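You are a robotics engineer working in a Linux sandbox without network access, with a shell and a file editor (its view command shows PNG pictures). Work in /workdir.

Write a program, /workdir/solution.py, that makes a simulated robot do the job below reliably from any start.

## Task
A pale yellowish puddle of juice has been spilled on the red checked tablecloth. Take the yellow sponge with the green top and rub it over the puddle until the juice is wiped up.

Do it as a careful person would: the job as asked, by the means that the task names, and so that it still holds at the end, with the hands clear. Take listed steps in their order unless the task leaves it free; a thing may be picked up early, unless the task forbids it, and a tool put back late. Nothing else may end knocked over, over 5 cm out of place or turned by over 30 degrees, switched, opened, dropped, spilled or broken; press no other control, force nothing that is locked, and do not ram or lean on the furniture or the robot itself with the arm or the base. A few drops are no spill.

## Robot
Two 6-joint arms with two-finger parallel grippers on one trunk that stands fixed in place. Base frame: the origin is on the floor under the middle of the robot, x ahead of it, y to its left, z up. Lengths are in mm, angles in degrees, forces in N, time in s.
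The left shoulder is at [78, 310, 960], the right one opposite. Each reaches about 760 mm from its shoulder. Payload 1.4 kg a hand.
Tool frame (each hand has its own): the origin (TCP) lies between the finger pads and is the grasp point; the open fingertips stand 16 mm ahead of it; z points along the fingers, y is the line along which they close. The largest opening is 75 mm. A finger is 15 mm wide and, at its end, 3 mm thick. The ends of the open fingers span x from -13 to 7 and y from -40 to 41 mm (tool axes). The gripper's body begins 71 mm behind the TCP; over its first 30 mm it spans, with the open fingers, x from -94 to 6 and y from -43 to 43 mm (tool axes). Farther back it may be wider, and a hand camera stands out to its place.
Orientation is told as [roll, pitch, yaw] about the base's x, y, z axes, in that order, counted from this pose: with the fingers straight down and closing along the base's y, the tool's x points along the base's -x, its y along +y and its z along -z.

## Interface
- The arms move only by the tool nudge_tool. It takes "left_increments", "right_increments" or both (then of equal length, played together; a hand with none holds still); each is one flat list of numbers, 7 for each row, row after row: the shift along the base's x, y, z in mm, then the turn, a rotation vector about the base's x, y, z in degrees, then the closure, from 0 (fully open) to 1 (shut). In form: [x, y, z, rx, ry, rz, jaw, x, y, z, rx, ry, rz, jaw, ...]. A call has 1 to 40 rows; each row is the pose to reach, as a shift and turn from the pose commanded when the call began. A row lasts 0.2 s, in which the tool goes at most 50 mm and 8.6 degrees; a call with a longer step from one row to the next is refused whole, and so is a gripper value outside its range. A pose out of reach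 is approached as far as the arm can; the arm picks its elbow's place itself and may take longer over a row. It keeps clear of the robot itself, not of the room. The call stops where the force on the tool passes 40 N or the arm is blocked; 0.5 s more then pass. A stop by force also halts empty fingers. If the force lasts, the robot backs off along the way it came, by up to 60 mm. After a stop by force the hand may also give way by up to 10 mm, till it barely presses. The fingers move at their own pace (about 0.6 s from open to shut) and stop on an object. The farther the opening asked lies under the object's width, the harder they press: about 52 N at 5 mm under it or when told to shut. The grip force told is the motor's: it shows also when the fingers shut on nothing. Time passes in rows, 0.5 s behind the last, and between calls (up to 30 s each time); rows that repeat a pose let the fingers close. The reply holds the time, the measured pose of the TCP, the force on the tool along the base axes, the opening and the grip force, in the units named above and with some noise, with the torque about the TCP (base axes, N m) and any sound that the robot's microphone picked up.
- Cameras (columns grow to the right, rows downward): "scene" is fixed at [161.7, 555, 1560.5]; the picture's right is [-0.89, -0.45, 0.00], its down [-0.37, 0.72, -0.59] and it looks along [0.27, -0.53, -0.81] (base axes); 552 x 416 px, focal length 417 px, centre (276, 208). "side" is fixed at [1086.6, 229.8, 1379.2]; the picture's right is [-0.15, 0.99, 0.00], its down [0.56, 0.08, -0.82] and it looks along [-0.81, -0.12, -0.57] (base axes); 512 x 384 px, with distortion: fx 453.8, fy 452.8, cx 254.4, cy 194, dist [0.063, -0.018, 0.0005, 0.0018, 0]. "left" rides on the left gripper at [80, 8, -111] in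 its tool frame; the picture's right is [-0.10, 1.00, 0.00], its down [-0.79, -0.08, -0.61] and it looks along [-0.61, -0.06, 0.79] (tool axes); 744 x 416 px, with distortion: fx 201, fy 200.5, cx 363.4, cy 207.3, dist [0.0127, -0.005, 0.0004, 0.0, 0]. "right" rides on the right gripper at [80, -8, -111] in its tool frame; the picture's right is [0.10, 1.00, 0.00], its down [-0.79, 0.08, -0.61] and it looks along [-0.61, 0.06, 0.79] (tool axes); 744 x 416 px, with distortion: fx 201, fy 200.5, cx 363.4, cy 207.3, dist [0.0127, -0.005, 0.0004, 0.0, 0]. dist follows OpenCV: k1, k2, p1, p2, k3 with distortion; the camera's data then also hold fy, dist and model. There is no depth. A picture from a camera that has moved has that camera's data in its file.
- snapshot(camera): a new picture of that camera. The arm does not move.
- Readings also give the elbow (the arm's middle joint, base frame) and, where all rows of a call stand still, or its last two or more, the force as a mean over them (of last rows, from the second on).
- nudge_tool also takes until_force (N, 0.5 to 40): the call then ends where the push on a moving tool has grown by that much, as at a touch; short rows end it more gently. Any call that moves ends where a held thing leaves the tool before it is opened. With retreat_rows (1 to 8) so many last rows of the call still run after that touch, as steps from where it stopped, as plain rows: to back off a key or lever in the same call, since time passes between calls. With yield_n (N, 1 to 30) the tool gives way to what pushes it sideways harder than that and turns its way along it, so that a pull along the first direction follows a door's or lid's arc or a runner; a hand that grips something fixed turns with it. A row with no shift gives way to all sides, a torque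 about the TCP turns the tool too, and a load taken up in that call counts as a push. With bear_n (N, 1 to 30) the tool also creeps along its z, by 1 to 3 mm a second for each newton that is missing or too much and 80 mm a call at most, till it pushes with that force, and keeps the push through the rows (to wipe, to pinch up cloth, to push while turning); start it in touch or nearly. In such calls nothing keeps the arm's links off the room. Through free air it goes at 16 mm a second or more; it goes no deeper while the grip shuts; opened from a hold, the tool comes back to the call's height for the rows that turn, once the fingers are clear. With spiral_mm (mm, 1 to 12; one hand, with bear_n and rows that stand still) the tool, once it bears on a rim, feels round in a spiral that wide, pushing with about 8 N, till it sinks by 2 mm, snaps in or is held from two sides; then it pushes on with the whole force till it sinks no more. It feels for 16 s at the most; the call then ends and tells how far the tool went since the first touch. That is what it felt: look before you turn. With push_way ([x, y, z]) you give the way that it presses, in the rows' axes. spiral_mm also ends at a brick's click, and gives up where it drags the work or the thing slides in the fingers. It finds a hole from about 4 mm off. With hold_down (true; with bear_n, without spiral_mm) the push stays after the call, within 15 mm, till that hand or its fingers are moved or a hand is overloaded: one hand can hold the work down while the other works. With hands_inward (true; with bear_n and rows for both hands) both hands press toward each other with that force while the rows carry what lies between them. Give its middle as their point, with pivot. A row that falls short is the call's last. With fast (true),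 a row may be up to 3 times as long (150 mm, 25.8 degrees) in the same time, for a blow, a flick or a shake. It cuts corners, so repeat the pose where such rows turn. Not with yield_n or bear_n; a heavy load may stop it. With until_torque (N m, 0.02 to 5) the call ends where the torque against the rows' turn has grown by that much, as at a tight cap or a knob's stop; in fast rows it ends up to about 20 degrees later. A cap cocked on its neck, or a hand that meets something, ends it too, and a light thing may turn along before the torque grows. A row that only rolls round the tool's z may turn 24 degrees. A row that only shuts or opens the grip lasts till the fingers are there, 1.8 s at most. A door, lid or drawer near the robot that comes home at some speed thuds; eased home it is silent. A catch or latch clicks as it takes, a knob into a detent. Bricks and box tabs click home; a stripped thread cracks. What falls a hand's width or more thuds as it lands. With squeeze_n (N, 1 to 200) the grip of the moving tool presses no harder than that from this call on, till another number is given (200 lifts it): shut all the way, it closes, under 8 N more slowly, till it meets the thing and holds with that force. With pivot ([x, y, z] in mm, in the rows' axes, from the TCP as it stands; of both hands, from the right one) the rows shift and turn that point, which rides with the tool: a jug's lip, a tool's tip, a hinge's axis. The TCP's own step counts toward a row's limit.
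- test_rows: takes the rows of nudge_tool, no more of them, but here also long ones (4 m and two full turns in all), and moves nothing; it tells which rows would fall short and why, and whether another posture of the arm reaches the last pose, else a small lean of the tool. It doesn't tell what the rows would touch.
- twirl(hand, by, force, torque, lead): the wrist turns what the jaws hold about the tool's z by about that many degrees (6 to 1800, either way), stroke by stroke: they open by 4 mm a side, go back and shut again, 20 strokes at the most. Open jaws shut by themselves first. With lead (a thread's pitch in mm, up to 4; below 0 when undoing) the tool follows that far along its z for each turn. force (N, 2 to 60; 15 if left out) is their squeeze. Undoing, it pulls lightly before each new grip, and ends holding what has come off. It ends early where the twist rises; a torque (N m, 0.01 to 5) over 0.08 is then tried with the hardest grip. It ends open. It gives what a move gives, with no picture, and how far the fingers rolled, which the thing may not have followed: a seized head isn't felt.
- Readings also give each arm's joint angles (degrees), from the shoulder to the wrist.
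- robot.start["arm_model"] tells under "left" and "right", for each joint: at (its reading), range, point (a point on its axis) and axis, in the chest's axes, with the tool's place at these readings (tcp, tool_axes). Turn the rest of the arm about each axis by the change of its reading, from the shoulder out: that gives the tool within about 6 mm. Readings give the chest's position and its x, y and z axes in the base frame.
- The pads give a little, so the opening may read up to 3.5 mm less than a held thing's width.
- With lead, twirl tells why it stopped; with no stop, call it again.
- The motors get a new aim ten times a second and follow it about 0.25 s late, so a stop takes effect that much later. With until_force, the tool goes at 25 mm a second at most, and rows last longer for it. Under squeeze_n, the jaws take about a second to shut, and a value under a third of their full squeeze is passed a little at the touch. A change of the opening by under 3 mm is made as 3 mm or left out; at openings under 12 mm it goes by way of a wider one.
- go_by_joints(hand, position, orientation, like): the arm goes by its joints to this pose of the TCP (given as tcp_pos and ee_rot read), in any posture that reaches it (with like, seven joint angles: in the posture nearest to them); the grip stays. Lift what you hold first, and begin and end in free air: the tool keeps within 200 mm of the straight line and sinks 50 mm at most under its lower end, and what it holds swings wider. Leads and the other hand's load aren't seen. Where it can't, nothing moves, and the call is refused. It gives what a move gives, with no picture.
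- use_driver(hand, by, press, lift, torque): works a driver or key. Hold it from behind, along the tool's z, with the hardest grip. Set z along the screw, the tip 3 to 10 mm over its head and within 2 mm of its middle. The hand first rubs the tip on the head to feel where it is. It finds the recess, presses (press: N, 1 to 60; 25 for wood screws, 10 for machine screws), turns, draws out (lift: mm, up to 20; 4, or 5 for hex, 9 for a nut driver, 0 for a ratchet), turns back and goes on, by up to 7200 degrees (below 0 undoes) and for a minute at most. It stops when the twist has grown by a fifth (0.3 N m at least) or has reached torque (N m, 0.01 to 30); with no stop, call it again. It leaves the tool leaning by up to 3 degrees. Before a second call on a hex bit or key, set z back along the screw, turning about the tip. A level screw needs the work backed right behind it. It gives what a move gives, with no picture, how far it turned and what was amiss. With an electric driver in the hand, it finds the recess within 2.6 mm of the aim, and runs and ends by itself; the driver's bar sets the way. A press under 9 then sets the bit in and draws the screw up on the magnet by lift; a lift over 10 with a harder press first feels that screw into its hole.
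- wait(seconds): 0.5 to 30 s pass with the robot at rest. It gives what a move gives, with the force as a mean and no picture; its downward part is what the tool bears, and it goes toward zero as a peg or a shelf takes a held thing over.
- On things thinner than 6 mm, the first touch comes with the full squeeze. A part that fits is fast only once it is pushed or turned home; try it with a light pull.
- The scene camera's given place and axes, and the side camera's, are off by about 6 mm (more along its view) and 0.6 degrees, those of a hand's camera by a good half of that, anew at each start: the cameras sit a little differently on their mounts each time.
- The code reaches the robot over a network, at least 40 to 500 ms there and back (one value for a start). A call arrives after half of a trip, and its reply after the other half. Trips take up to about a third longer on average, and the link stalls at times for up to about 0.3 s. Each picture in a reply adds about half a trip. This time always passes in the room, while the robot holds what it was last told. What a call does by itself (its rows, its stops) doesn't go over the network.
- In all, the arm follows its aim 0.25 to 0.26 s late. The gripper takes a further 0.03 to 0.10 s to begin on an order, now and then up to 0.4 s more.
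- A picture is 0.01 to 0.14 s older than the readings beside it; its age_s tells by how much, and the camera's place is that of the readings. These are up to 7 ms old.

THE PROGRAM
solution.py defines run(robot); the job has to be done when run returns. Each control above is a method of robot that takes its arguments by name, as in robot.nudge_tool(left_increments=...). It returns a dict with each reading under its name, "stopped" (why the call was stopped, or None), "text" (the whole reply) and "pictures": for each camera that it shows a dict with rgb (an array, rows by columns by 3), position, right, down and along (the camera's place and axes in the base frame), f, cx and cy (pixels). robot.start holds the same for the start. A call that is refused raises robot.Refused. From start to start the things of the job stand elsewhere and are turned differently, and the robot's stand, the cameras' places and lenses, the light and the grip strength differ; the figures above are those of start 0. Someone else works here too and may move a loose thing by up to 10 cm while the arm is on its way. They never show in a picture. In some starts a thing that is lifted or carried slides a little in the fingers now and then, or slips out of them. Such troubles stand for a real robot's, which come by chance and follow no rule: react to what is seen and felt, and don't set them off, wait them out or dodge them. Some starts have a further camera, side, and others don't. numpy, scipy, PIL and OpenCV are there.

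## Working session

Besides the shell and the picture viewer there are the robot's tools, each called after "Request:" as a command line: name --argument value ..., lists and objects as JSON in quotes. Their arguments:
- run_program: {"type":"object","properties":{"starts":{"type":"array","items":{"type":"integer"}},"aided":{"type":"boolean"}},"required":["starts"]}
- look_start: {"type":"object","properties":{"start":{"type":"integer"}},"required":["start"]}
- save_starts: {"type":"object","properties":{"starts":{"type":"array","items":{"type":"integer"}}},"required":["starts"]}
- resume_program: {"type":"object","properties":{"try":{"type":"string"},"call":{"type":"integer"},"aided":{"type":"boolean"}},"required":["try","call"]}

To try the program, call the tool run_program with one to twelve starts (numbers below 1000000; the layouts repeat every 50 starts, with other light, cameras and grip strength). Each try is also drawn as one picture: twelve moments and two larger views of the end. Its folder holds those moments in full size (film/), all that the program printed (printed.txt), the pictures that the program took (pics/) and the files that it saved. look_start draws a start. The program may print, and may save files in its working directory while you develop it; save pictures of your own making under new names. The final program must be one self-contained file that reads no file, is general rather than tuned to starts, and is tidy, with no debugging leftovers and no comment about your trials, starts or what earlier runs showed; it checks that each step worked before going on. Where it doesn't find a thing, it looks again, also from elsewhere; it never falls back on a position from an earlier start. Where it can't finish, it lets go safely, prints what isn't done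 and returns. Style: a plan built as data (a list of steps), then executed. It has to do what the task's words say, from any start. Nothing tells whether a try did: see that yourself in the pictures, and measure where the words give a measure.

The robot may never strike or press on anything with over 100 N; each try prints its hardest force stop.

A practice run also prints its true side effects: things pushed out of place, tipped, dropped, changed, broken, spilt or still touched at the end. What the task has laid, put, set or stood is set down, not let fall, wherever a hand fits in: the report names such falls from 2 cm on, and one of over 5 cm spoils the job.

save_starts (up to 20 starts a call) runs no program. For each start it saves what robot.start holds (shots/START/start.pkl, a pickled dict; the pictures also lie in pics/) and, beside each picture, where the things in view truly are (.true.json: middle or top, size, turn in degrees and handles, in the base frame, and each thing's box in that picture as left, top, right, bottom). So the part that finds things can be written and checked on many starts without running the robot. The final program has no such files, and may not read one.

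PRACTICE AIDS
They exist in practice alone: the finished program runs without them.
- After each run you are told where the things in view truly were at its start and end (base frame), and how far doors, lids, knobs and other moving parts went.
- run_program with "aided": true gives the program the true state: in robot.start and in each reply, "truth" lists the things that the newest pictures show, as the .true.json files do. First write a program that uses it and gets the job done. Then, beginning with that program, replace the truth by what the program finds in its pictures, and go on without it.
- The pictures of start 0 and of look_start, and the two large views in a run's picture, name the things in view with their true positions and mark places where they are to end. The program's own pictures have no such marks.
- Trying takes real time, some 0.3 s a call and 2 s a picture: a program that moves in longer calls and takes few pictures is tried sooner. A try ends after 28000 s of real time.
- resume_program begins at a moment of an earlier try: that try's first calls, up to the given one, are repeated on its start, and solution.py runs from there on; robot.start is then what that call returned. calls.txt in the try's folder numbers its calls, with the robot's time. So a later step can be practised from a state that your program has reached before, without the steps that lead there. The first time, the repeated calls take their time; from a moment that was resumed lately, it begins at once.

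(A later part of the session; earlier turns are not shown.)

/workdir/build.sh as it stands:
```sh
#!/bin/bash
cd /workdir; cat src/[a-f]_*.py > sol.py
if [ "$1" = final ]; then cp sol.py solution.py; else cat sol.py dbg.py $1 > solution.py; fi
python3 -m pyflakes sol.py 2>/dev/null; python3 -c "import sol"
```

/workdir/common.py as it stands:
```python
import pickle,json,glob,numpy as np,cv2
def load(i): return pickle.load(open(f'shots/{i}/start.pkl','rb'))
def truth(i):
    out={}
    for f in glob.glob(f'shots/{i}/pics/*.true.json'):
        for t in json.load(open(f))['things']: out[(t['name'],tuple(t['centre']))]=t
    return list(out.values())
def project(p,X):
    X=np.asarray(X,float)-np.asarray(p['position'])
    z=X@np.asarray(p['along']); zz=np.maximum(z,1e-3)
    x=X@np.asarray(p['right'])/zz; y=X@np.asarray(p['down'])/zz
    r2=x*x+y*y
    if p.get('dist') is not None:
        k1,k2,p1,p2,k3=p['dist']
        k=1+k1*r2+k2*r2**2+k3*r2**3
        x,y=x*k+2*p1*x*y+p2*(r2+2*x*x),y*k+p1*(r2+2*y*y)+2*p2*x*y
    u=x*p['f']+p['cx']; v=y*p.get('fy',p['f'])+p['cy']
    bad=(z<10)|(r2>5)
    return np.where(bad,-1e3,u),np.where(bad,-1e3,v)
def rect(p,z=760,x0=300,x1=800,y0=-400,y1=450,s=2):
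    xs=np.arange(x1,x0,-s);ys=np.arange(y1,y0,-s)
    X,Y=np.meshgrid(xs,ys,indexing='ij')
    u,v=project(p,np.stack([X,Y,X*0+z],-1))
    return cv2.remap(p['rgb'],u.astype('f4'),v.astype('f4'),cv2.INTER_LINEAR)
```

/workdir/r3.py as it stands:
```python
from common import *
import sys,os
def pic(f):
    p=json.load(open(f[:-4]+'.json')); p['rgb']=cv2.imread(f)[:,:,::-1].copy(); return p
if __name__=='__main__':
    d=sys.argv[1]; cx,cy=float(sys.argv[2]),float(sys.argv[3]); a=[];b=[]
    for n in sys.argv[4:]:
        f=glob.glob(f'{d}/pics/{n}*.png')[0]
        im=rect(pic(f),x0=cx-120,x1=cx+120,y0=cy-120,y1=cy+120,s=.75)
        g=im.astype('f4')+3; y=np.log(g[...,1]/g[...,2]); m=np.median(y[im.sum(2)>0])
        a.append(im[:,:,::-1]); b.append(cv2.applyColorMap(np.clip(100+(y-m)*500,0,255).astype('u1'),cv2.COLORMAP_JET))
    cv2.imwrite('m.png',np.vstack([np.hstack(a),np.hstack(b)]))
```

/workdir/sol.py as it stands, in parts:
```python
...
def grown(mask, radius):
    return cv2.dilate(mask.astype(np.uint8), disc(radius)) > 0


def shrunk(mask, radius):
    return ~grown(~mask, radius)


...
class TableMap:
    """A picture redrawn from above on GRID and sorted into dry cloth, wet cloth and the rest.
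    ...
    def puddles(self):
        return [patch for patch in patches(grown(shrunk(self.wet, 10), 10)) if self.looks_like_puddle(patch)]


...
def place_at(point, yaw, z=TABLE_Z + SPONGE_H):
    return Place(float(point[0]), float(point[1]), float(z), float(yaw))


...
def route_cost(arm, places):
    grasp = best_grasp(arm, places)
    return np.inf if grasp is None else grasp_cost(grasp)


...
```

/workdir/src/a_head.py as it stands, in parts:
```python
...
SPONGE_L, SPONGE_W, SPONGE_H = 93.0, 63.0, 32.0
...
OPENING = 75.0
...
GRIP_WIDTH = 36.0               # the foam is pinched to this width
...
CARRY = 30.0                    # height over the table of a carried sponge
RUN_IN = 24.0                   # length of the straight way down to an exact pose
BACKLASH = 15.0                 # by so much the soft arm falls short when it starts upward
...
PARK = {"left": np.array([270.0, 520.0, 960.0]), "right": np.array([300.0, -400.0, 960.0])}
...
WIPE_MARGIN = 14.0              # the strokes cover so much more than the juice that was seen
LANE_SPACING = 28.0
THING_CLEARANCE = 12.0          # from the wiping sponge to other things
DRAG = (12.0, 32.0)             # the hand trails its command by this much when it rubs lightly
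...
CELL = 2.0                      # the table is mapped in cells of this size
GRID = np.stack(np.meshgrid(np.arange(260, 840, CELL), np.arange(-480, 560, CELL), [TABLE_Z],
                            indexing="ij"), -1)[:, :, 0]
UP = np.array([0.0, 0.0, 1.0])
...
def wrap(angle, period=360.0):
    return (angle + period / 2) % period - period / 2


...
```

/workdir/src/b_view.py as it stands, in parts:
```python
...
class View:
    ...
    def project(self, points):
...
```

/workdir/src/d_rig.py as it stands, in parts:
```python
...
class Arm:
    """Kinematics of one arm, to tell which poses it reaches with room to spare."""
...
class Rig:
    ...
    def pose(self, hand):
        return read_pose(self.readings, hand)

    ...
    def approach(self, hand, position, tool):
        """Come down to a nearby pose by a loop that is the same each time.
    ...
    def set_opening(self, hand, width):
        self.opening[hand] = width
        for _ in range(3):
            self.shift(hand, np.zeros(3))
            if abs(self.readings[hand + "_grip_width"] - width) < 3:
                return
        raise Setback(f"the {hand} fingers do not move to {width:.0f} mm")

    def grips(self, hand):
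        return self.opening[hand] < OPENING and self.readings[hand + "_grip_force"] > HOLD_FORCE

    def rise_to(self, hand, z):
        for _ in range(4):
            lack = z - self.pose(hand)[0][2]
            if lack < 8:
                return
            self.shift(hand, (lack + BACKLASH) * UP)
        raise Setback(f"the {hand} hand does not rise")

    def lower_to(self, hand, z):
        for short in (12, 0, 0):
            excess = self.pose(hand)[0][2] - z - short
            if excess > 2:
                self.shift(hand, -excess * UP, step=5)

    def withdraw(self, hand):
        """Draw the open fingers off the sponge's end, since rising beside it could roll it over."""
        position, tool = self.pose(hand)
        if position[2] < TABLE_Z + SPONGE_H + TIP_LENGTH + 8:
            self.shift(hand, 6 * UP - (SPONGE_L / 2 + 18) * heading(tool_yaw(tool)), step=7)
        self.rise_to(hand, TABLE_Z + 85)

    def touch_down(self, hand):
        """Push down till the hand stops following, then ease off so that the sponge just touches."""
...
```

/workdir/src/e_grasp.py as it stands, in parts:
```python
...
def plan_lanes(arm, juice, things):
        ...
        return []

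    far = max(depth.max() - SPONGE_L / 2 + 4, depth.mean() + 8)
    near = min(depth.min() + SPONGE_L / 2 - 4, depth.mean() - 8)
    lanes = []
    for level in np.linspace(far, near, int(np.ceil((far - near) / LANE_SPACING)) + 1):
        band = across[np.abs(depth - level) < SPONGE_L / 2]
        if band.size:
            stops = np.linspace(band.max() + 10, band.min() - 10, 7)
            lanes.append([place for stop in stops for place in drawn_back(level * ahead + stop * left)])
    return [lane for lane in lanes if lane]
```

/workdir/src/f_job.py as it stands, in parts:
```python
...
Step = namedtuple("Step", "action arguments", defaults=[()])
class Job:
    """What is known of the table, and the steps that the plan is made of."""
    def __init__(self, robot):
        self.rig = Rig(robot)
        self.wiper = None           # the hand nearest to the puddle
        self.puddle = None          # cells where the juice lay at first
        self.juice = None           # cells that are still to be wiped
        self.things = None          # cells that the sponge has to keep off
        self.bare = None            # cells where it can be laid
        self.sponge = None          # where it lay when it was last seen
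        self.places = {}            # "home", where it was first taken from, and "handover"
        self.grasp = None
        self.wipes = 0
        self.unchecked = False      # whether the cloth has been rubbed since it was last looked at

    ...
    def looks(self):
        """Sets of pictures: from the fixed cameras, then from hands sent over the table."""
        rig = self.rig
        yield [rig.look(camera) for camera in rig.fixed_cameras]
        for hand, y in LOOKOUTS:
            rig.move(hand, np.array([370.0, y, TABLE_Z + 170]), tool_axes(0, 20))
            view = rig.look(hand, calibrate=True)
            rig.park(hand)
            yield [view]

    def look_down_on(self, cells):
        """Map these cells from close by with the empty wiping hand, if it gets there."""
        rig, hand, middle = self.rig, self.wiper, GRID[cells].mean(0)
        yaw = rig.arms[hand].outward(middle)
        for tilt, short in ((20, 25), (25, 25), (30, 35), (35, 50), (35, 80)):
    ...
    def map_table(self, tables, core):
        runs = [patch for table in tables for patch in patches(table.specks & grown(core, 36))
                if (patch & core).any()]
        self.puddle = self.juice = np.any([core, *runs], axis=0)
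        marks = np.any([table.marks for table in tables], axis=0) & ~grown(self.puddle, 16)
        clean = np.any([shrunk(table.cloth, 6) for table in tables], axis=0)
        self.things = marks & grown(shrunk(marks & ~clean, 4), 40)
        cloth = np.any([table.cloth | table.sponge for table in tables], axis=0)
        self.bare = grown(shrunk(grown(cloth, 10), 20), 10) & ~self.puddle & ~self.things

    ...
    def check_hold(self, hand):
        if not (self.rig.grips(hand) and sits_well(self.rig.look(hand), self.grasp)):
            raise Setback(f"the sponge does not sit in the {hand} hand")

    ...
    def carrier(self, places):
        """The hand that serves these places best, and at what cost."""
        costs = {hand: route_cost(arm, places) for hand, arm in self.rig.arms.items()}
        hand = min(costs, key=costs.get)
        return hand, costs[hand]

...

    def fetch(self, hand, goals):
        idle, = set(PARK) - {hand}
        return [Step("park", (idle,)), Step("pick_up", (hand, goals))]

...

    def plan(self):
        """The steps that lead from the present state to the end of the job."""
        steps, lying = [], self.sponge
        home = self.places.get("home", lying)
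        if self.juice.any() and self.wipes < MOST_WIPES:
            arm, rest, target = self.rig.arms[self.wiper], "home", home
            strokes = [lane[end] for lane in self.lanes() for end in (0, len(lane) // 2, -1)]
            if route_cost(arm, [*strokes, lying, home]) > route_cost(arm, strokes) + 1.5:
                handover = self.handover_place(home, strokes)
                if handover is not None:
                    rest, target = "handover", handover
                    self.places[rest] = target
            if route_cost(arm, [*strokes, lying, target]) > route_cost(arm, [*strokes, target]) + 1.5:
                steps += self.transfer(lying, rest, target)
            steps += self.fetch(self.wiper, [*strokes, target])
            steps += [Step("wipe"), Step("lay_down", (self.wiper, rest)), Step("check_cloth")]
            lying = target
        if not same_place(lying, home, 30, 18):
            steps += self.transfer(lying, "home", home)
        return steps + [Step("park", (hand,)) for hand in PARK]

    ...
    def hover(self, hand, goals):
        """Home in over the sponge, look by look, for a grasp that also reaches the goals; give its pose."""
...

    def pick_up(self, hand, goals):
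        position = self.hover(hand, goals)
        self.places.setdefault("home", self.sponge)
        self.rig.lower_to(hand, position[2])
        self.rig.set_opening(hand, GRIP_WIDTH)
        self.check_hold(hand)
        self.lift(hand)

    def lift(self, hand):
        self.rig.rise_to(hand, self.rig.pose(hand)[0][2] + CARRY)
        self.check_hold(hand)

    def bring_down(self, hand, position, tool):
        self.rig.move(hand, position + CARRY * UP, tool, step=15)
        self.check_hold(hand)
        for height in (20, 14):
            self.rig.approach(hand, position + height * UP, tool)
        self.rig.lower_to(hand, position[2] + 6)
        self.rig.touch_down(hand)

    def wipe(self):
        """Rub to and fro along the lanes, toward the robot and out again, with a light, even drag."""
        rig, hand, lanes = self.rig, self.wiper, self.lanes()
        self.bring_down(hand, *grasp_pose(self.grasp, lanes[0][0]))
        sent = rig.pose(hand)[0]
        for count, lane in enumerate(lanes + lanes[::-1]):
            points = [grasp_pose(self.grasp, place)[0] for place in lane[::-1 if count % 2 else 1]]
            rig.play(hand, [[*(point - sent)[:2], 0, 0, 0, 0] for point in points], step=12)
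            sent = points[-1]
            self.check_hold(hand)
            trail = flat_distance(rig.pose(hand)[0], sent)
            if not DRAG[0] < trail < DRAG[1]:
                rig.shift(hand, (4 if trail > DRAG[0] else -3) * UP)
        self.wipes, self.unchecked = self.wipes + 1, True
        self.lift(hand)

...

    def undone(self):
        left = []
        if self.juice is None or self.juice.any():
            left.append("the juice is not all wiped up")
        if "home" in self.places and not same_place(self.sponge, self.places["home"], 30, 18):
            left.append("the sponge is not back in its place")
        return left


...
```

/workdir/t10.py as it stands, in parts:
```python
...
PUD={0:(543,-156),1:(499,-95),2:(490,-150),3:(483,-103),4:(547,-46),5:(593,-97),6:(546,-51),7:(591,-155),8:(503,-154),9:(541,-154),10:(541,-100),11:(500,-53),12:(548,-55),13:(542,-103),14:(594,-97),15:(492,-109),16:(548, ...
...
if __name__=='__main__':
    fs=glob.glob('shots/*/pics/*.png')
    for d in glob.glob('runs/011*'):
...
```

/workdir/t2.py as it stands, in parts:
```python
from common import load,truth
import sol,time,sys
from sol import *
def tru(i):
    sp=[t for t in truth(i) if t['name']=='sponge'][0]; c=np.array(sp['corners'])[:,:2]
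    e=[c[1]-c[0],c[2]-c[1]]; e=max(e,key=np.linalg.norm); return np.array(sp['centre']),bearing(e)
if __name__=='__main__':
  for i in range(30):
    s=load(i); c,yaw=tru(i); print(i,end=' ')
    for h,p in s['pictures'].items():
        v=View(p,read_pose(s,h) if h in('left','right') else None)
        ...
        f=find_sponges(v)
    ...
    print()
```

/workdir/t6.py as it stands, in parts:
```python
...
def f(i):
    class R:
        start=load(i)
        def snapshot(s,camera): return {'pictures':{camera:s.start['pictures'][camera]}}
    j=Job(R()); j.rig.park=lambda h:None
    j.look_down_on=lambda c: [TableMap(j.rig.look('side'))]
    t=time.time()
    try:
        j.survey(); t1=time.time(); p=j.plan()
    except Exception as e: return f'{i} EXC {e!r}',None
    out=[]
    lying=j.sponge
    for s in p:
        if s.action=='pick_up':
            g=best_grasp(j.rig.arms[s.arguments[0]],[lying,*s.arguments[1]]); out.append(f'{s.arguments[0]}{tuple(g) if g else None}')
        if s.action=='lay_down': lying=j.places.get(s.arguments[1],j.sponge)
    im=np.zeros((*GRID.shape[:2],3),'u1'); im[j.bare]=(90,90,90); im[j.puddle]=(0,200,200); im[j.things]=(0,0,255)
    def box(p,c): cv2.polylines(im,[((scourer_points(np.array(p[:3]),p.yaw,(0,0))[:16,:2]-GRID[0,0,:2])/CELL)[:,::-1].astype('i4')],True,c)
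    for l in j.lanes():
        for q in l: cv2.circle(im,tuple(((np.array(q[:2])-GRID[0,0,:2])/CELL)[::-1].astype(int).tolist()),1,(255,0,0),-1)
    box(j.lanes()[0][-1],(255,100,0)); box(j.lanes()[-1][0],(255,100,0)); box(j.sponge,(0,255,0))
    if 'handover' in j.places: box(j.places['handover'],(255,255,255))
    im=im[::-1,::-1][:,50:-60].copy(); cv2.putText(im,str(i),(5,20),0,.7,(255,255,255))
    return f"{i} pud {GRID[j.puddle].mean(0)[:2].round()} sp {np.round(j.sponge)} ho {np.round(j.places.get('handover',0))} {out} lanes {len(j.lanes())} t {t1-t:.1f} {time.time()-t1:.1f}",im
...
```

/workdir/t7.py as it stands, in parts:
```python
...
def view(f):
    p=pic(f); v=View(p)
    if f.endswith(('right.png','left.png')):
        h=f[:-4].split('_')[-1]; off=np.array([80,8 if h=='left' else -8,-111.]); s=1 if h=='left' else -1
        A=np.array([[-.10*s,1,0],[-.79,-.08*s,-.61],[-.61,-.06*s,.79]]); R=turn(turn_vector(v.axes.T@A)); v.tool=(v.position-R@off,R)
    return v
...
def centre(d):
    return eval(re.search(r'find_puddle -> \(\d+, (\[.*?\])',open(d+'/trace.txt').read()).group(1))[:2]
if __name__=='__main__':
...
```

```bash
cd /workdir && cat > ed.py <<'E'
def sub(p,old,new):
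    s=open(p).read(); assert s.count(old)==1,(p,old,s.count(old)); open(p,'w').write(s.replace(old,new))
def between(p,a,b,new):
    s=open(p).read(); i=s.index(a); j=s.index(b,i) if b else len(s); open(p,'w').write(s[:i]+new+s[j:])
E
python3 - <<'E'
from ed import *
p='src/f_job.py'
sub(p,'''        self.grasp = None
''','''        self.grasp = None
        self.rest_z = None          # the holding hand's height when the sponge rests on the table
''')
between(p,'    def fetch(','    def plan(','''    def fetch(self, hand, destination, strokes=()):
        idle, = set(PARK) - {hand}
        return [Step("park", (idle,)), Step("pick_up", (hand, destination, strokes))]

    def transfer(self, source, name, target):
        hand, _ = self.carrier([source, target])
        return self.fetch(hand, name) + [Step("lay_down", (hand, name))]

''')
sub(p,'self.fetch(self.wiper, [*strokes, target])','self.fetch(self.wiper, rest, strokes)')
between(p,'    def pick_up(','    def lift(','''    def pick_up(self, hand, destination, strokes):
        goals = [*strokes, self.places[destination]] if destination in self.places else strokes
        self.rest_z = self.hover(hand, goals)[2]
        self.places.setdefault("home", self.sponge)
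        self.rig.lower_to(hand, self.rest_z)
        self.rig.set_opening(hand, GRIP_WIDTH)
        self.check_hold(hand)
        self.lift(hand)

''')
between(p,'    def lift(','    def wipe(','''    def lift(self, hand):
        self.rig.rise_to(hand, self.rest_z + CARRY)
        self.check_hold(hand)

    def bring_down(self, hand, position, tool):
        """Carry the sponge to a pose and lower it till it all but rests on the table."""
        position = np.r_[position[:2], self.rest_z]
        self.rig.move(hand, position + CARRY * UP, tool, step=15)
        self.check_hold(hand)
        for height in (20, 14):
            self.rig.approach(hand, position + height * UP, tool)
        self.check_hold(hand)
        self.rig.lower_to(hand, self.rest_z + SAG)

''')
sub(p,'''        sent = rig.pose(hand)[0]
''','''        rig.touch_down(hand)
        sent = rig.pose(hand)[0]
''')
between(p,'        rig = self.rig\n        for hand in PARK:\n            moves','    def undone','''        rig = self.rig
        for hand in PARK:
            moves = [(rig.lower_to, (self.rest_z + SAG,))] if rig.grips(hand) else []
            if rig.opening[hand] < OPENING:
                moves.append((rig.set_opening, (OPENING,)))
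            for move, arguments in moves + [(rig.park, ())]:
                try:
                    move(hand, *arguments)
                except (Setback, rig.robot.Refused) as trouble:
                    print(f"While letting go: {trouble}")

''')
sub('src/a_head.py','''RUN_IN =''','''SAG = 4.0                       # the lifted sponge hangs so much lower in the fingers
RUN_IN =''')
sub('src/d_rig.py','6 * UP - (SPONGE_L','10 * UP - (SPONGE_L')
sub('t6.py',"[lying,*s.arguments[1]]","[lying,*s.arguments[2],j.places.get(s.arguments[1],j.sponge)]")
E
./build.sh; cat > t11.py <<'E'
from t2 import *
import multiprocessing as mp
s=load(0); arms={h:Arm(s,h) for h in PARK}
def f(xy):
    o=''
    for yaw in range(-90,90,15):
        c=min(route_cost(a,[place_at(xy,yaw)]) for a in arms.values())
        o+='X' if c==np.inf else str(min(9,int(c)))
    return o
if __name__=='__main__':
    ys=[300,200,100,50,0,-50]; P=mp.Pool(2)
    print('    ',*[f'{y:<12}' for y in ys])
    for x in (660,640,620,590,560,400):
        print(x,'',*P.map(f,[(x,y) for y in ys]),flush=True)
    T=[tru(i) for i in range(30)]
    from t10 import PUD
    print([(int(round(PUD[i][0]-40,-2)/1+0) if 0 else PUD[i][0],*(T[i][0][:2]-PUD[i]).astype(int).tolist(),int(wrap(T[i][1],180))) for i in range(30) if PUD[i][0]>570])
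    print(np.array([load(i)['arm_model']['left']['point'][0]+load(i)['chest position'] for i in range(30)]).std(0))
E
python3 t11.py
```

```text
     300          200          100          50           0            -50         
660  XX411101114X X721111114XX X94111127XXX XX752237XXXX XXXXXXXXXXXX XXXXX752237X
640  X61100000116 X4110000116X X521111138XX X73111138XXX XX752353257X XXXX83111137
620  520000000002 51000000013X 6211000114XX X4111111458X X73111211127 XX8541111114
590  000000000000 000000000002 210000000155 310000011125 621111111112 352111000001
560  000000000000 000000000000 000000000022 100000000111 210000000001 111100000000
400  000000000000 000000000000 000000000000 000000000000 000000000000 000000000000
[(593, 26, 141, -9), (591, 51, 168, 4), (594, -29, 168, -59), (591, 17, 221, -26), (577, 52, 288, 64), (595, 40, 401, 0), (596, 12, 133, 21), (589, -74, 299, 33)]
[0.         0.         0.         0.10434984 0.11944315 0.11396881]
```

Request:
run_program --starts '[51,52,53,58,59,60,61,63,65,66,67,68]'

```text
start 51: the program ran to its end; ended at 180 s after 107 calls; force stops 0; side effects: none; picture: runs/015_start51/film.png
truly, at the start (base frame, mm): sponge middle [409.0, 221.0, 776.0]; ginger slice middle [649.0, 219.0, 768.0], turned -20.0 degrees; ginger slice middle [654.0, 248.0, 773.0], turned -170.0 degrees; ginger slice middle [652.0, 248.0, 768.0], turned -90.0 degrees; turmeric slice middle [652.0, 120.0, 768.0], turned 120.0 degrees; white saucer middle [665.0, 230.0, 769.0], turned -90.0 degrees; turmeric slice middle [647.0, 86.0, 767.0], turned 50.0 degrees; candle middle [640.0, 365.0, 782.0], turned -90.0 degrees; ginger slice middle [677.0, 209.0, 767.0], turned 50.0 degrees; turmeric slice middle [669.0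, 103.0, 773.0], turned -170.0 degrees; blue saucer middle [665.0, 95.0, 769.0], turned -90.0 degrees; turmeric slice middle [667.0, 100.0, 768.0], turned -90.0 degrees; ginger slice middle [683.0, 240.0, 768.0], turned 120.0 degrees; chilli middle [658.0, -135.0, 763.0], turned -89.0 degrees; chilli middle [659.0, -101.0, 764.0], turned -90.0 degrees; chilli middle [659.0, -73.0, 763.0], turned -95.0 degrees
truly, at the end (base frame, mm): sponge middle [406.0, 224.0, 776.0]; empty jar middle [655.0, -385.0, 819.0], turned -90.0 degrees; turmeric root middle [648.0, -281.0, 768.0], turned -90.0 degrees; measuring jug middle [705.0, -500.0, 818.0], turned -30.0 degrees; candle middle [640.0, 365.0, 782.0], turned -90.0 degrees; turmeric root middle [660.0, -234.0, 768.0], turned -90.0 degrees; lemon wedge middle [671.0, 582.0, 770.0], turned -85.0 degrees
Done: the juice is wiped up and the sponge is put back

start 52: the program ran to its end; ended at 161 s after 107 calls; force stops 0; side effects: none; picture: runs/015_start52/film.png
truly, at the start (base frame, mm): sponge middle [435.0, 190.0, 776.0]; ginger slice middle [649.0, 169.0, 768.0], turned -20.0 degrees; ginger slice middle [654.0, 198.0, 773.0], turned -170.0 degrees; ginger slice middle [652.0, 198.0, 768.0], turned -90.0 degrees; white saucer middle [665.0, 180.0, 769.0], turned -90.0 degrees; turmeric slice middle [652.0, 70.0, 768.0], turned 120.0 degrees; candle middle [640.0, 315.0, 782.0], turned -90.0 degrees; turmeric slice middle [647.0, 36.0, 767.0], turned 50.0 degrees; ginger slice middle [677.0, 159.0, 767.0], turned 50.0 degrees; ginger slice middle [683.0, 190.0, 768.0], turned 120.0 degrees; turmeric slice middle [669.0, 53.0, 773.0], turned -170.0 degrees; blue saucer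 middle [665.0, 45.0, 769.0], turned -90.0 degrees; turmeric slice middle [667.0, 50.0, 768.0], turned -90.0 degrees; turmeric slice middle [676.0, 28.0, 769.0], turned -20.0 degrees; chilli middle [659.0, -151.0, 764.0], turned -90.0 degrees; chilli middle [659.0, -123.0, 763.0], turned -95.0 degrees
truly, at the end (base frame, mm): sponge middle [433.0, 190.0, 776.0]; white lid middle [655.0, -435.0, 875.0], turned -90.0 degrees; empty jar middle [655.0, -435.0, 819.0], turned -90.0 degrees; turmeric root middle [648.0, -331.0, 768.0], turned -90.0 degrees; turmeric root middle [660.0, -284.0, 768.0], turned -90.0 degrees; lemon wedge middle [671.0, 532.0, 770.0], turned -85.0 degrees; lemon wedge middle [672.0, 577.0, 770.0], turned -98.0 degrees
Done: the juice is wiped up and the sponge is put back

start 53: the program ran to its end; ended at 92 s after 60 calls; force stops 0; side effects: none; picture: runs/015_start53/film.png
truly, at the start (base frame, mm): sponge middle [448.0, 139.0, 776.0]; chilli middle [658.0, -135.0, 763.0], turned -89.0 degrees; turmeric root middle [659.0, -234.0, 768.0], turned -90.0 degrees; chilli middle [659.0, -101.0, 764.0], turned -90.0 degrees; turmeric root middle [648.0, -281.0, 768.0], turned -90.0 degrees; chilli middle [659.0, -73.0, 763.0], turned -95.0 degrees; white lid middle [655.0, -385.0, 875.0], turned -90.0 degrees; chilli middle [658.0, -34.0, 763.0], turned -93.0 degrees; chilli middle [659.0, -3.0, 764.0], turned -90.0 degrees; empty jar middle [655.0, -385.0, 819.0], turned -90.0 degrees; turmeric slice middle [647.0, 86.0, 767.0], turned 50.0 degrees; turmeric slice middle [676.0, 78.0, 769.0], turned -20.0 degrees; blue saucer middle [665.0, 95.0, 769.0], turned -90.0 degrees; turmeric slice middle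 [669.0, 103.0, 773.0], turned -170.0 degrees; turmeric slice middle [668.0, 100.0, 768.0], turned -90.0 degrees
truly, at the end (base frame, mm): sponge middle [446.0, 136.0, 776.0]; white lid middle [655.0, -385.0, 875.0], turned -90.0 degrees; empty jar middle [655.0, -385.0, 819.0], turned -90.0 degrees; turmeric root middle [648.0, -281.0, 768.0], turned -90.0 degrees; measuring jug middle [705.0, -500.0, 818.0], turned -30.0 degrees; turmeric root middle [659.0, -234.0, 768.0], turned -90.0 degrees; candle middle [640.0, 365.0, 782.0], turned -90.0 degrees; lemon wedge middle [671.0, 581.0, 770.0], turned -85.0 degrees
Done: the juice is wiped up and the sponge is put back

start 58: the program ran to its end; ended at 93 s after 60 calls; force stops 0; side effects: none; picture: runs/015_start58/film.png
truly, at the start (base frame, mm): sponge middle [502.0, 71.0, 776.0]; chilli middle [659.0, -151.0, 764.0], turned -90.0 degrees; chilli middle [659.0, -123.0, 763.0], turned -95.0 degrees; chilli middle [658.0, -185.0, 763.0], turned -89.0 degrees; chilli middle [658.0, -84.0, 763.0], turned -93.0 degrees; chilli middle [659.0, -53.0, 764.0], turned -90.0 degrees; turmeric root middle [659.0, -284.0, 768.0], turned -90.0 degrees; turmeric slice middle [647.0, 36.0, 767.0], turned 50.0 degrees; candle middle [640.0, 315.0, 782.0], turned -90.0 degrees; turmeric root middle [648.0, -331.0, 768.0], turned -90.0 degrees
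truly, at the end (base frame, mm): sponge middle [498.0, 70.0, 776.0]; white lid middle [655.0, -435.0, 875.0], turned -90.0 degrees; empty jar middle [655.0, -435.0, 819.0], turned -90.0 degrees; turmeric root middle [648.0, -331.0, 768.0], turned -90.0 degrees; turmeric root middle [659.0, -284.0, 768.0], turned -90.0 degrees; lemon wedge middle [671.0, 531.0, 770.0], turned -85.0 degrees; lemon wedge middle [672.0, 577.0, 770.0], turned -98.0 degrees
Done: the juice is wiped up and the sponge is put back

start 59: the program ran to its end; ended at 211 s after 109 calls; force stops 0; side effects: none; picture: runs/015_start59/film.png
truly, at the start (base frame, mm): sponge middle [544.0, 246.0, 776.0]; chilli middle [708.0, -84.0, 763.0], turned -93.0 degrees; chilli middle [709.0, -53.0, 764.0], turned -90.0 degrees; chilli middle [709.0, -123.0, 763.0], turned -95.0 degrees; chilli middle [709.0, -151.0, 764.0], turned -90.0 degrees; turmeric slice middle [697.0, 36.0, 767.0], turned 50.0 degrees; chilli middle [708.0, -185.0, 763.0], turned -89.0 degrees; turmeric slice middle [702.0, 70.0, 768.0], turned 120.0 degrees; blue saucer middle [715.0, 45.0, 769.0], turned -90.0 degrees
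truly, at the end (base frame, mm): sponge middle [540.0, 250.0, 776.0]; empty jar middle [705.0, -435.0, 819.0], turned -90.0 degrees; turmeric root middle [698.0, -331.0, 768.0], turned -90.0 degrees
Done: the juice is wiped up and the sponge is put back

start 60: the program ran to its end; ended at 194 s after 108 calls; force stops 0; side effects: none; picture: runs/015_start60/film.png
truly, at the start (base frame, mm): sponge middle [529.0, 271.0, 776.0]
truly, at the end (base frame, mm): sponge middle [528.0, 270.0, 776.0]; white lid middle [705.0, -385.0, 875.0], turned -90.0 degrees; empty jar middle [705.0, -385.0, 819.0], turned -90.0 degrees
Done: the juice is wiped up and the sponge is put back

start 61: the program ran to its end; ended at 209 s after 112 calls; force stops 0; side effects: none; picture: runs/015_start61/film.png
truly, at the start (base frame, mm): sponge middle [531.0, 77.0, 776.0]; chilli middle [658.0, -85.0, 763.0], turned -89.0 degrees; chilli middle [659.0, -51.0, 764.0], turned -90.0 degrees; turmeric root middle [659.0, -184.0, 768.0], turned -90.0 degrees; turmeric root middle [648.0, -231.0, 768.0], turned -90.0 degrees; chilli middle [659.0, -23.0, 763.0], turned -95.0 degrees; chilli middle [658.0, 16.0, 763.0], turned -93.0 degrees; white lid middle [655.0, -335.0, 875.0], turned -90.0 degrees; turmeric slice middle [647.0, 136.0, 767.0], turned 50.0 degrees; chilli middle [659.0, 47.0, 764.0], turned -90.0 degrees; turmeric slice middle [652.0, 170.0, 768.0], turned 120.0 degrees; empty jar middle [655.0, -335.0, 819.0], turned -90.0 degrees; turmeric slice middle [669.0, 153.0, 773.0], turned -170.0 degrees; blue saucer middle [665.0, 145.0, 769.0], turned -90.0 degrees; turmeric slice middle [668.0, 150.0, 768.0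], turned -90.0 degrees; turmeric slice middle [676.0, 128.0, 769.0], turned -20.0 degrees
truly, at the end (base frame, mm): sponge middle [522.0, 84.0, 776.0]; white lid middle [655.0, -335.0, 875.0], turned -90.0 degrees; empty jar middle [655.0, -335.0, 819.0], turned -90.0 degrees; candle middle [640.0, 415.0, 782.0], turned -90.0 degrees; measuring jug middle [705.0, -450.0, 818.0], turned -30.0 degrees; turmeric root middle [648.0, -231.0, 768.0], turned -90.0 degrees
Done: the juice is wiped up and the sponge is put back

start 63: the program ran to its end; ended at 190 s after 105 calls; force stops 0; side effects: none; picture: runs/015_start63/film.png
truly, at the start (base frame, mm): sponge middle [483.0, 146.0, 776.0]; chilli middle [708.0, -135.0, 763.0], turned -89.0 degrees; chilli middle [709.0, -101.0, 764.0], turned -90.0 degrees; chilli middle [709.0, -73.0, 763.0], turned -95.0 degrees; chilli middle [708.0, -34.0, 763.0], turned -93.0 degrees; chilli middle [709.0, -3.0, 764.0], turned -90.0 degrees
truly, at the end (base frame, mm): sponge middle [480.0, 149.0, 776.0]; white lid middle [705.0, -385.0, 875.0], turned -90.0 degrees; empty jar middle [705.0, -385.0, 819.0], turned -90.0 degrees
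Done: the juice is wiped up and the sponge is put back

start 65: the program ran to its end; ended at 93 s after 60 calls; force stops 0; side effects: none; picture: runs/015_start65/film.png
truly, at the start (base frame, mm): sponge middle [447.0, 61.0, 776.0]; turmeric slice middle [647.0, 86.0, 767.0], turned 50.0 degrees; turmeric slice middle [652.0, 120.0, 768.0], turned 120.0 degrees; ginger slice middle [649.0, 219.0, 768.0], turned -20.0 degrees; turmeric slice middle [669.0, 103.0, 773.0], turned -170.0 degrees; blue saucer middle [665.0, 95.0, 769.0], turned -90.0 degrees; turmeric slice middle [668.0, 100.0, 768.0], turned -90.0 degrees; ginger slice middle [654.0, 247.0, 773.0], turned -170.0 degrees; ginger slice middle [652.0, 248.0, 768.0], turned -90.0 degrees; turmeric slice middle [676.0, 78.0, 769.0], turned -20.0 degrees; chilli middle [659.0, -3.0, 764.0], turned -90.0 degrees; white saucer middle [665.0, 230.0, 769.0], turned -90.0 degrees; chilli middle [658.0, -135.0, 763.0], turned -89.0 degrees; ginger slice middle [677.0, 209.0, 767.0], turned 50.0 degrees; chilli middle [659.0, -101.0, 764.0], turned -90.0 degrees; chilli middle [658.0, -34.0, 763.0], turned -93.0 degrees
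truly, at the end (base frame, mm): sponge middle [438.0, 57.0, 776.0]; white lid middle [655.0, -385.0, 875.0], turned -90.0 degrees; empty jar middle [655.0, -385.0, 819.0], turned -90.0 degrees; turmeric root middle [648.0, -281.0, 768.0], turned -90.0 degrees; measuring jug middle [705.0, -500.0, 818.0], turned -30.0 degrees; candle middle [640.0, 365.0, 782.0], turned -90.0 degrees; turmeric root middle [659.0, -234.0, 768.0], turned -90.0 degrees; lemon wedge middle [671.0, 581.0, 770.0], turned -85.0 degrees
Done: the juice is wiped up and the sponge is put back

start 66: the program ran to its end; ended at 110 s after 59 calls; force stops 0; side effects: none; picture: runs/015_start66/film.png
truly, at the start (base frame, mm): sponge middle [471.0, 23.0, 776.0]; lemon wedge middle [721.0, 531.0, 770.0], turned -85.0 degrees; candle middle [690.0, 315.0, 782.0], turned -90.0 degrees; chilli middle [708.0, -185.0, 763.0], turned -89.0 degrees; chilli middle [709.0, -151.0, 764.0], turned -90.0 degrees; lemon wedge middle [722.0, 577.0, 770.0], turned -98.0 degrees; chilli middle [709.0, -123.0, 763.0], turned -95.0 degrees; turmeric root middle [709.0, -284.0, 768.0], turned -90.0 degrees; turmeric root middle [698.0, -331.0, 768.0], turned -90.0 degrees; chilli middle [708.0, -84.0, 763.0], turned -93.0 degrees; steel plate middle [740.0, 555.0, 770.0], turned -90.0 degrees; lemon wedge middle [752.0, 531.0, 771.0], turned -88.0 degrees; chilli middle [709.0, -53.0, 764.0], turned -90.0 degrees; white lid middle [705.0, -435.0, 875.0], turned -90.0 degrees; lemon wedge middle [753.0, 580.0, 771.0], turned -91.0 degrees
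truly, at the end (base frame, mm): sponge middle [467.0, 22.0, 776.0]; white lid middle [705.0, -435.0, 875.0], turned -90.0 degrees; empty jar middle [705.0, -435.0, 819.0], turned -90.0 degrees; turmeric root middle [698.0, -331.0, 768.0], turned -90.0 degrees
Done: the juice is wiped up and the sponge is put back

start 67: the program ran to its end; ended at 202 s after 105 calls; force stops 0; side effects: none; picture: runs/015_start67/film.png
truly, at the start (base frame, mm): sponge middle [532.0, 196.0, 776.0]; lemon wedge middle [671.0, 581.0, 770.0], turned -85.0 degrees; lemon wedge middle [672.0, 627.0, 770.0], turned -98.0 degrees; candle middle [640.0, 365.0, 782.0], turned -90.0 degrees; steel plate middle [690.0, 605.0, 770.0], turned -90.0 degrees; lemon wedge middle [702.0, 581.0, 771.0], turned -88.0 degrees; lemon wedge middle [703.0, 630.0, 771.0], turned -91.0 degrees
truly, at the end (base frame, mm): sponge middle [533.0, 193.0, 776.0]; white lid middle [655.0, -385.0, 875.0], turned -90.0 degrees; empty jar middle [655.0, -385.0, 819.0], turned -90.0 degrees; turmeric root middle [648.0, -281.0, 768.0], turned -90.0 degrees; measuring jug middle [705.0, -500.0, 818.0], turned -30.0 degrees; candle middle [640.0, 365.0, 782.0], turned -90.0 degrees; turmeric root middle [659.0, -234.0, 768.0], turned -90.0 degrees; lemon wedge middle [671.0, 581.0, 770.0], turned -85.0 degrees
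Done: the juice is wiped up and the sponge is put back

start 68: the program ran to its end; ended at 168 s after 108 calls; force stops 0; side effects: none; picture: runs/015_start68/film.png
truly, at the start (base frame, mm): sponge middle [501.0, 273.0, 776.0]; chilli middle [708.0, -34.0, 763.0], turned -93.0 degrees; chilli middle [709.0, -101.0, 764.0], turned -90.0 degrees; chilli middle [709.0, -73.0, 763.0], turned -95.0 degrees; chilli middle [708.0, -135.0, 763.0], turned -89.0 degrees; chilli middle [709.0, -3.0, 764.0], turned -90.0 degrees; turmeric slice middle [697.0, 86.0, 767.0], turned 50.0 degrees
truly, at the end (base frame, mm): sponge middle [500.0, 272.0, 776.0]; white lid middle [705.0, -385.0, 875.0], turned -90.0 degrees; empty jar middle [705.0, -385.0, 819.0], turned -90.0 degrees
Done: the juice is wiped up and the sponge is put back
```

```bash
cd /workdir && cat > t12.py <<'E'
# before / after tint tiles for runs: best fixed view before, scene + side + hand after
from t7 import *
import multiprocessing as mp
from t10 import PUD
def tile(f,c,raw=False,W=130):
    v=view(f); T=TableMap(v)
    i,j=((np.array(c)-GRID[0,0,:2])/CELL).astype(int); w=W//2; sl=np.s_[max(i-w,0):max(i-w,0)+2*w,j-w:j+w]
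    if raw: o=cv2.remap(v.rgb,v.project(GRID).astype('f4'),None,1)[sl].clip(0,255).astype('u1')[:,:,::-1].copy()
    else: o=cv2.applyColorMap(np.clip(100+T.tint[sl]*1000,0,255).astype('u1'),cv2.COLORMAP_JET); o[~T.seen[sl]]=0
    return o[::-1,::-1].copy(),T.seen[sl][35:95,35:95].mean()
def row(d):
    fs=sorted(glob.glob(d+'/pics/*.png')); num=lambda f:int(f.split('/')[-1].split('_')[0]); fs.sort(key=num)
    fx=[f for f in fs if f.endswith(('scene.png','side.png')) and num(f)>0]; cams=sorted({f.split('_')[-1] for f in fx}); n=len(cams)
    c=np.mean([GRID[p].mean(0)[:2] for f in fx[:n] for p in TableMap(view(f)).puddles()] or [PUD.get(int(d.split('start')[1])%50,(540,-100))],0)
    b=max((tile(f,c) for f in fx[:n]),key=lambda x:x[1])[0]
    aft=[tile(f,c) for f in fx[-n:]]; best=fx[-n:][int(np.argmax([a[1] for a in aft]))]
    hand=[f for f in fs if f.endswith('right.png') and num(f)<num(fx[-1])][-1]
    t=[b]+[a[0] for a in aft]+[b*0]*(2-n)+[tile(hand,c)[0],tile(best,c,True)[0]]
    o=np.pad(np.hstack(t),((0,3),(0,8),(0,0)),constant_values=255); cv2.putText(o,d.split('start')[1],(2,124),0,.6,(0,0,0),2); return o
if __name__=='__main__':
    ds=[d for a in sys.argv[1:] for d in sorted(glob.glob(f'runs/{a}*'),key=lambda d:int(d.split('start')[1]))]
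    r=mp.Pool(2).map(row,ds)
    while len(r)%2: r.append(r[0]*0)
    cv2.imwrite('m.png',np.vstack([np.hstack(r[k:k+2]) for k in range(0,len(r),2)]))
E
python3 t12.py 014 015
```

```text
(no output)
```

View /workdir/m.png

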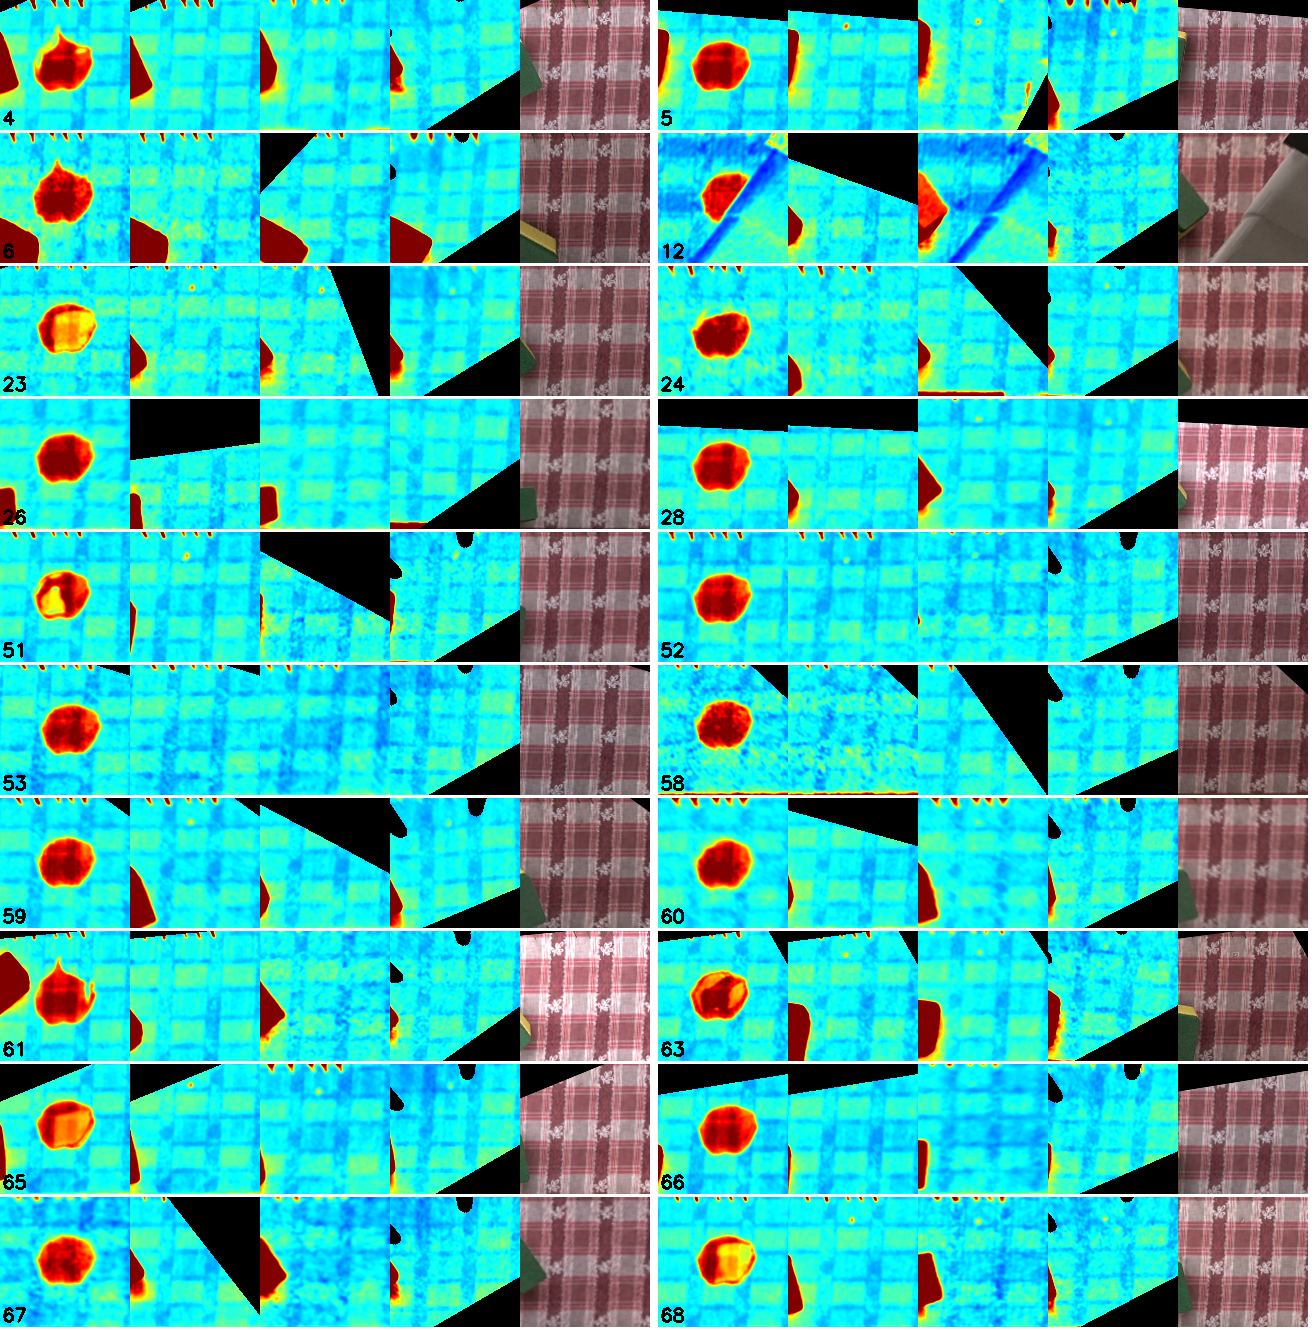

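```bash
cd /workdir && python3 - <<'E'
from t7 import *
rows=[]
for d in ('runs/015_start65','runs/015_start68'):
    fs=sorted(glob.glob(d+'/pics/*.png')); num=lambda f:int(f.split('/')[-1].split('_')[0]); fs.sort(key=num)
    c=centre(d); print(d,c,[l[7:40] for l in open(d+'/trace.txt') if 'stroke' in l][-14:])
    rs=[f for f in fs if f.endswith('right.png')][1:]
    sel=[f for f in fs if f.endswith('scene.png')][1:2]+rs[:1]+rs[-15:-4:2]+rs[-1:]+[f for f in fs if f.endswith('scene.png')][-1:]
    t=[]
    for f in sel:
        v=view(f); s=0.9; xs=np.arange(c[0]+135,c[0]-60,-s); ys=np.arange(c[1]+85,c[1]-85,-s)
        G=np.stack(np.meshgrid(xs,ys,[760.],indexing='ij'),-1)[:,:,0]
        im=cv2.remap(v.rgb,v.project(G).astype('f4'),None,2); im=(im*1.35).clip(0,255).astype('u1')[:,:,::-1].copy(); cv2.putText(im,f.split('/')[-1][:-4],(2,12),0,.45,(255,255,255)); t.append(im)
    rows.append(np.hstack(t))
cv2.imwrite('m.png',np.vstack(rows))
E
```

```text
runs/015_start65 [488.0, -102.0] ['ke [443.3, 64.2, 844.1] [-0.4, -2', 'ke [446.6, 60.9, 831.6] [0.2, -20', 'ke [495.3, -13.9, 824.3] [0.4, -2', 'ke [492.4, -14.5, 802.7] [0.1, -1', 'ke [529.9, -155.1, 784.0] [4.4, -', 'ke [475.7, -40.1, 786.0] [-3.1, -', 'ke [481.0, -167.8, 783.8] [4.7, -', 'ke [449.7, -47.3, 785.1] [-3.7, -', 'ke [505.0, -161.9, 783.8] [4.8, -', 'ke [499.5, -33.0, 787.2] [-2.7, -', 'ke [444.2, 63.8, 810.3] [-0.3, -2', 'ke [444.1, 59.4, 802.3] [0.2, -19']
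runs/015_start68 [538.0, -101.0] ['ke [544.4, -10.6, 825.7] [1.3, -3', 'ke [542.1, -12.9, 806.8] [-0.1, -', 'ke [579.6, -164.4, 787.4] [3.5, -', 'ke [525.4, -33.4, 789.6] [-2.4, -', 'ke [534.3, -175.7, 787.0] [3.3, -', 'ke [502.3, -40.2, 789.4] [-2.8, -', 'ke [555.4, -169.4, 787.1] [3.6, -', 'ke [548.7, -27.6, 790.8] [-2.1, -', 'ke [499.6, 60.6, 814.6] [0.3, -30', 'ke [498.6, 60.4, 803.8] [-0.2, -3', 'ke [499.3, 52.2, 836.8] [0.7, -9.', 'ke [499.4, 50.3, 834.7] [-0.3, -1', 'ke [502.1, 272.3, 820.2] [-1.4, -', 'ke [502.0, 271.9, 803.1] [0.0, -1']
```

View /workdir/m.png

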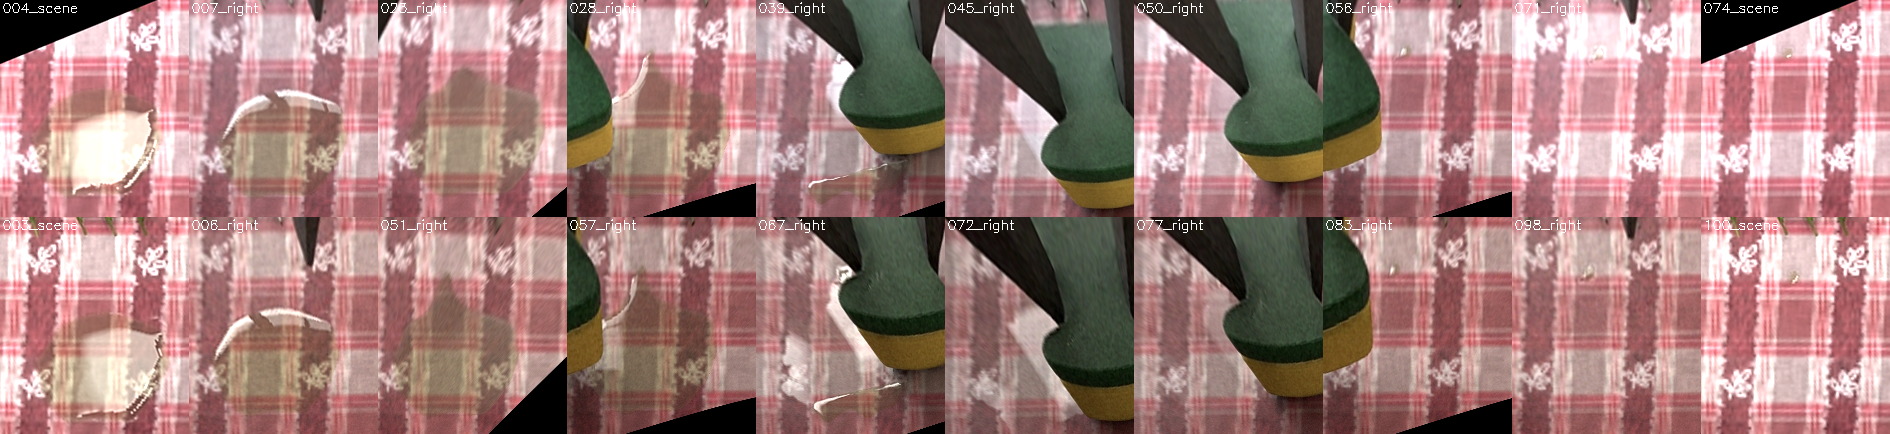

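```bash
cd /workdir && python3 - <<'E'
from ed import *
sub('src/a_head.py','''LANE_SPACING = 28.0
THING_CLEARANCE = 12.0 ''','''CREEP = 26.0                    # the puddle may spread by so much while the sponge is fetched
LANE_SPACING = 36.0
LEAST_STROKE = 110.0
THING_CLEARANCE = 14.0 ''')
sub('src/e_grasp.py','''            stops = np.linspace(band.max() + 10, band.min() - 10, 7)
''','''            stroke = max(np.ptp(band) - 20, LEAST_STROKE)
            stops = (band.max() + band.min()) / 2 + stroke * np.linspace(0.5, -0.5, 7)
''')
p='src/f_job.py'
sub(p,'''        self.puddle = self.juice = np.any([core, *runs], axis=0)
''','''        self.puddle = np.any([core, *runs], axis=0)
        self.juice = self.puddle | grown(shrunk(core, 20), 20 + CREEP)
''')
sub(p,'''        self.places.setdefault("home", self.sponge)
        self.rig.lower_to(hand, self.rest_z)
        self.rig.set_opening(hand, GRIP_WIDTH)
        self.check_hold(hand)
''','''        self.rig.lower_to(hand, self.rest_z)
        self.rig.set_opening(hand, GRIP_WIDTH)
        self.check_hold(hand)
        self.places.setdefault("home", self.sponge)
''')
E
cat > e6.py <<'E'

# fault injection, chosen from the start's own readings so that it is repeatable
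_run=run
class _Faulty:
    def __init__(s,robot,mode):
        s.r=robot; s.mode=mode; s.Refused=robot.Refused; s.start=dict(robot.start); s.n=0; s.done=False
        if mode in('noside','blind'): s.start['pictures']={k:v for k,v in robot.start['pictures'].items() if k!='side'}
    def snapshot(s,camera):
        r=s.r.snapshot(camera=camera)
        if s.mode=='blind' and camera=='scene': r['pictures'][camera]['rgb']=r['pictures'][camera]['rgb']*0+90
        return r
    def nudge_tool(s,**k):
        (key,rows),=k.items(); a=np.array(rows).reshape(-1,7)
        if not s.done and a[0,6]>0.3 and len(a)>=5 and np.hypot(*a[-1,:2])>60:
            s.n+=1
            if s.n=={'carry':1,'wipe':3,'back':10}.get(s.mode):
                s.done=True; print('INJECT drop'); h=len(a)//2; a[h:,6]=0
                r=s.r.nudge_tool(**{key:a.ravel().tolist()})
                r=s.r.nudge_tool(**{key:[0,0,0,0,0,0,a[0,6]]}); return r
        return s.r.nudge_tool(**k)
MODES=None
def run(robot):
    key=round(robot.start['left_tcp_pos'][0]*10+robot.start['right_tcp_pos'][1]*10)
    mode=MODES[key%len(MODES)]; print('MODE',mode)
    if mode=='stale':
        f=Job.find_sponge; seen=[]
        def g(self):
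            f(self)
            if not seen: seen.append(1); s=self.sponge; self.sponge=s._replace(x=s.x-40,y=s.y+(90 if s.y<150 else -90),yaw=s.yaw+25)
        Job.find_sponge=g
    _run(_Faulty(robot,mode))
E
python3 - <<'E'
from common import *
M=['noside','blind','carry','wipe','back','stale']
for i in range(30):
    s=load(i); print(i,M[round(s['left_tcp_pos'][0]*10+s['right_tcp_pos'][1]*10)%6],end='; ')
E
sed -i "s/^MODES=None/MODES=['noside','blind','carry','wipe','back','stale']/" e6.py; ./build.sh e6.py
```

```text
0 back; 1 noside; 2 back; 3 back; 4 noside; 5 wipe; 6 carry; 7 noside; 8 carry; 9 carry; 10 wipe; 11 stale; 12 wipe; 13 wipe; 14 noside; 15 carry; 16 carry; 17 back; 18 back; 19 stale; 20 back; 21 carry; 22 blind; 23 wipe; 24 back; 25 wipe; 26 wipe; 27 back; 28 blind; 29 blind; 
```

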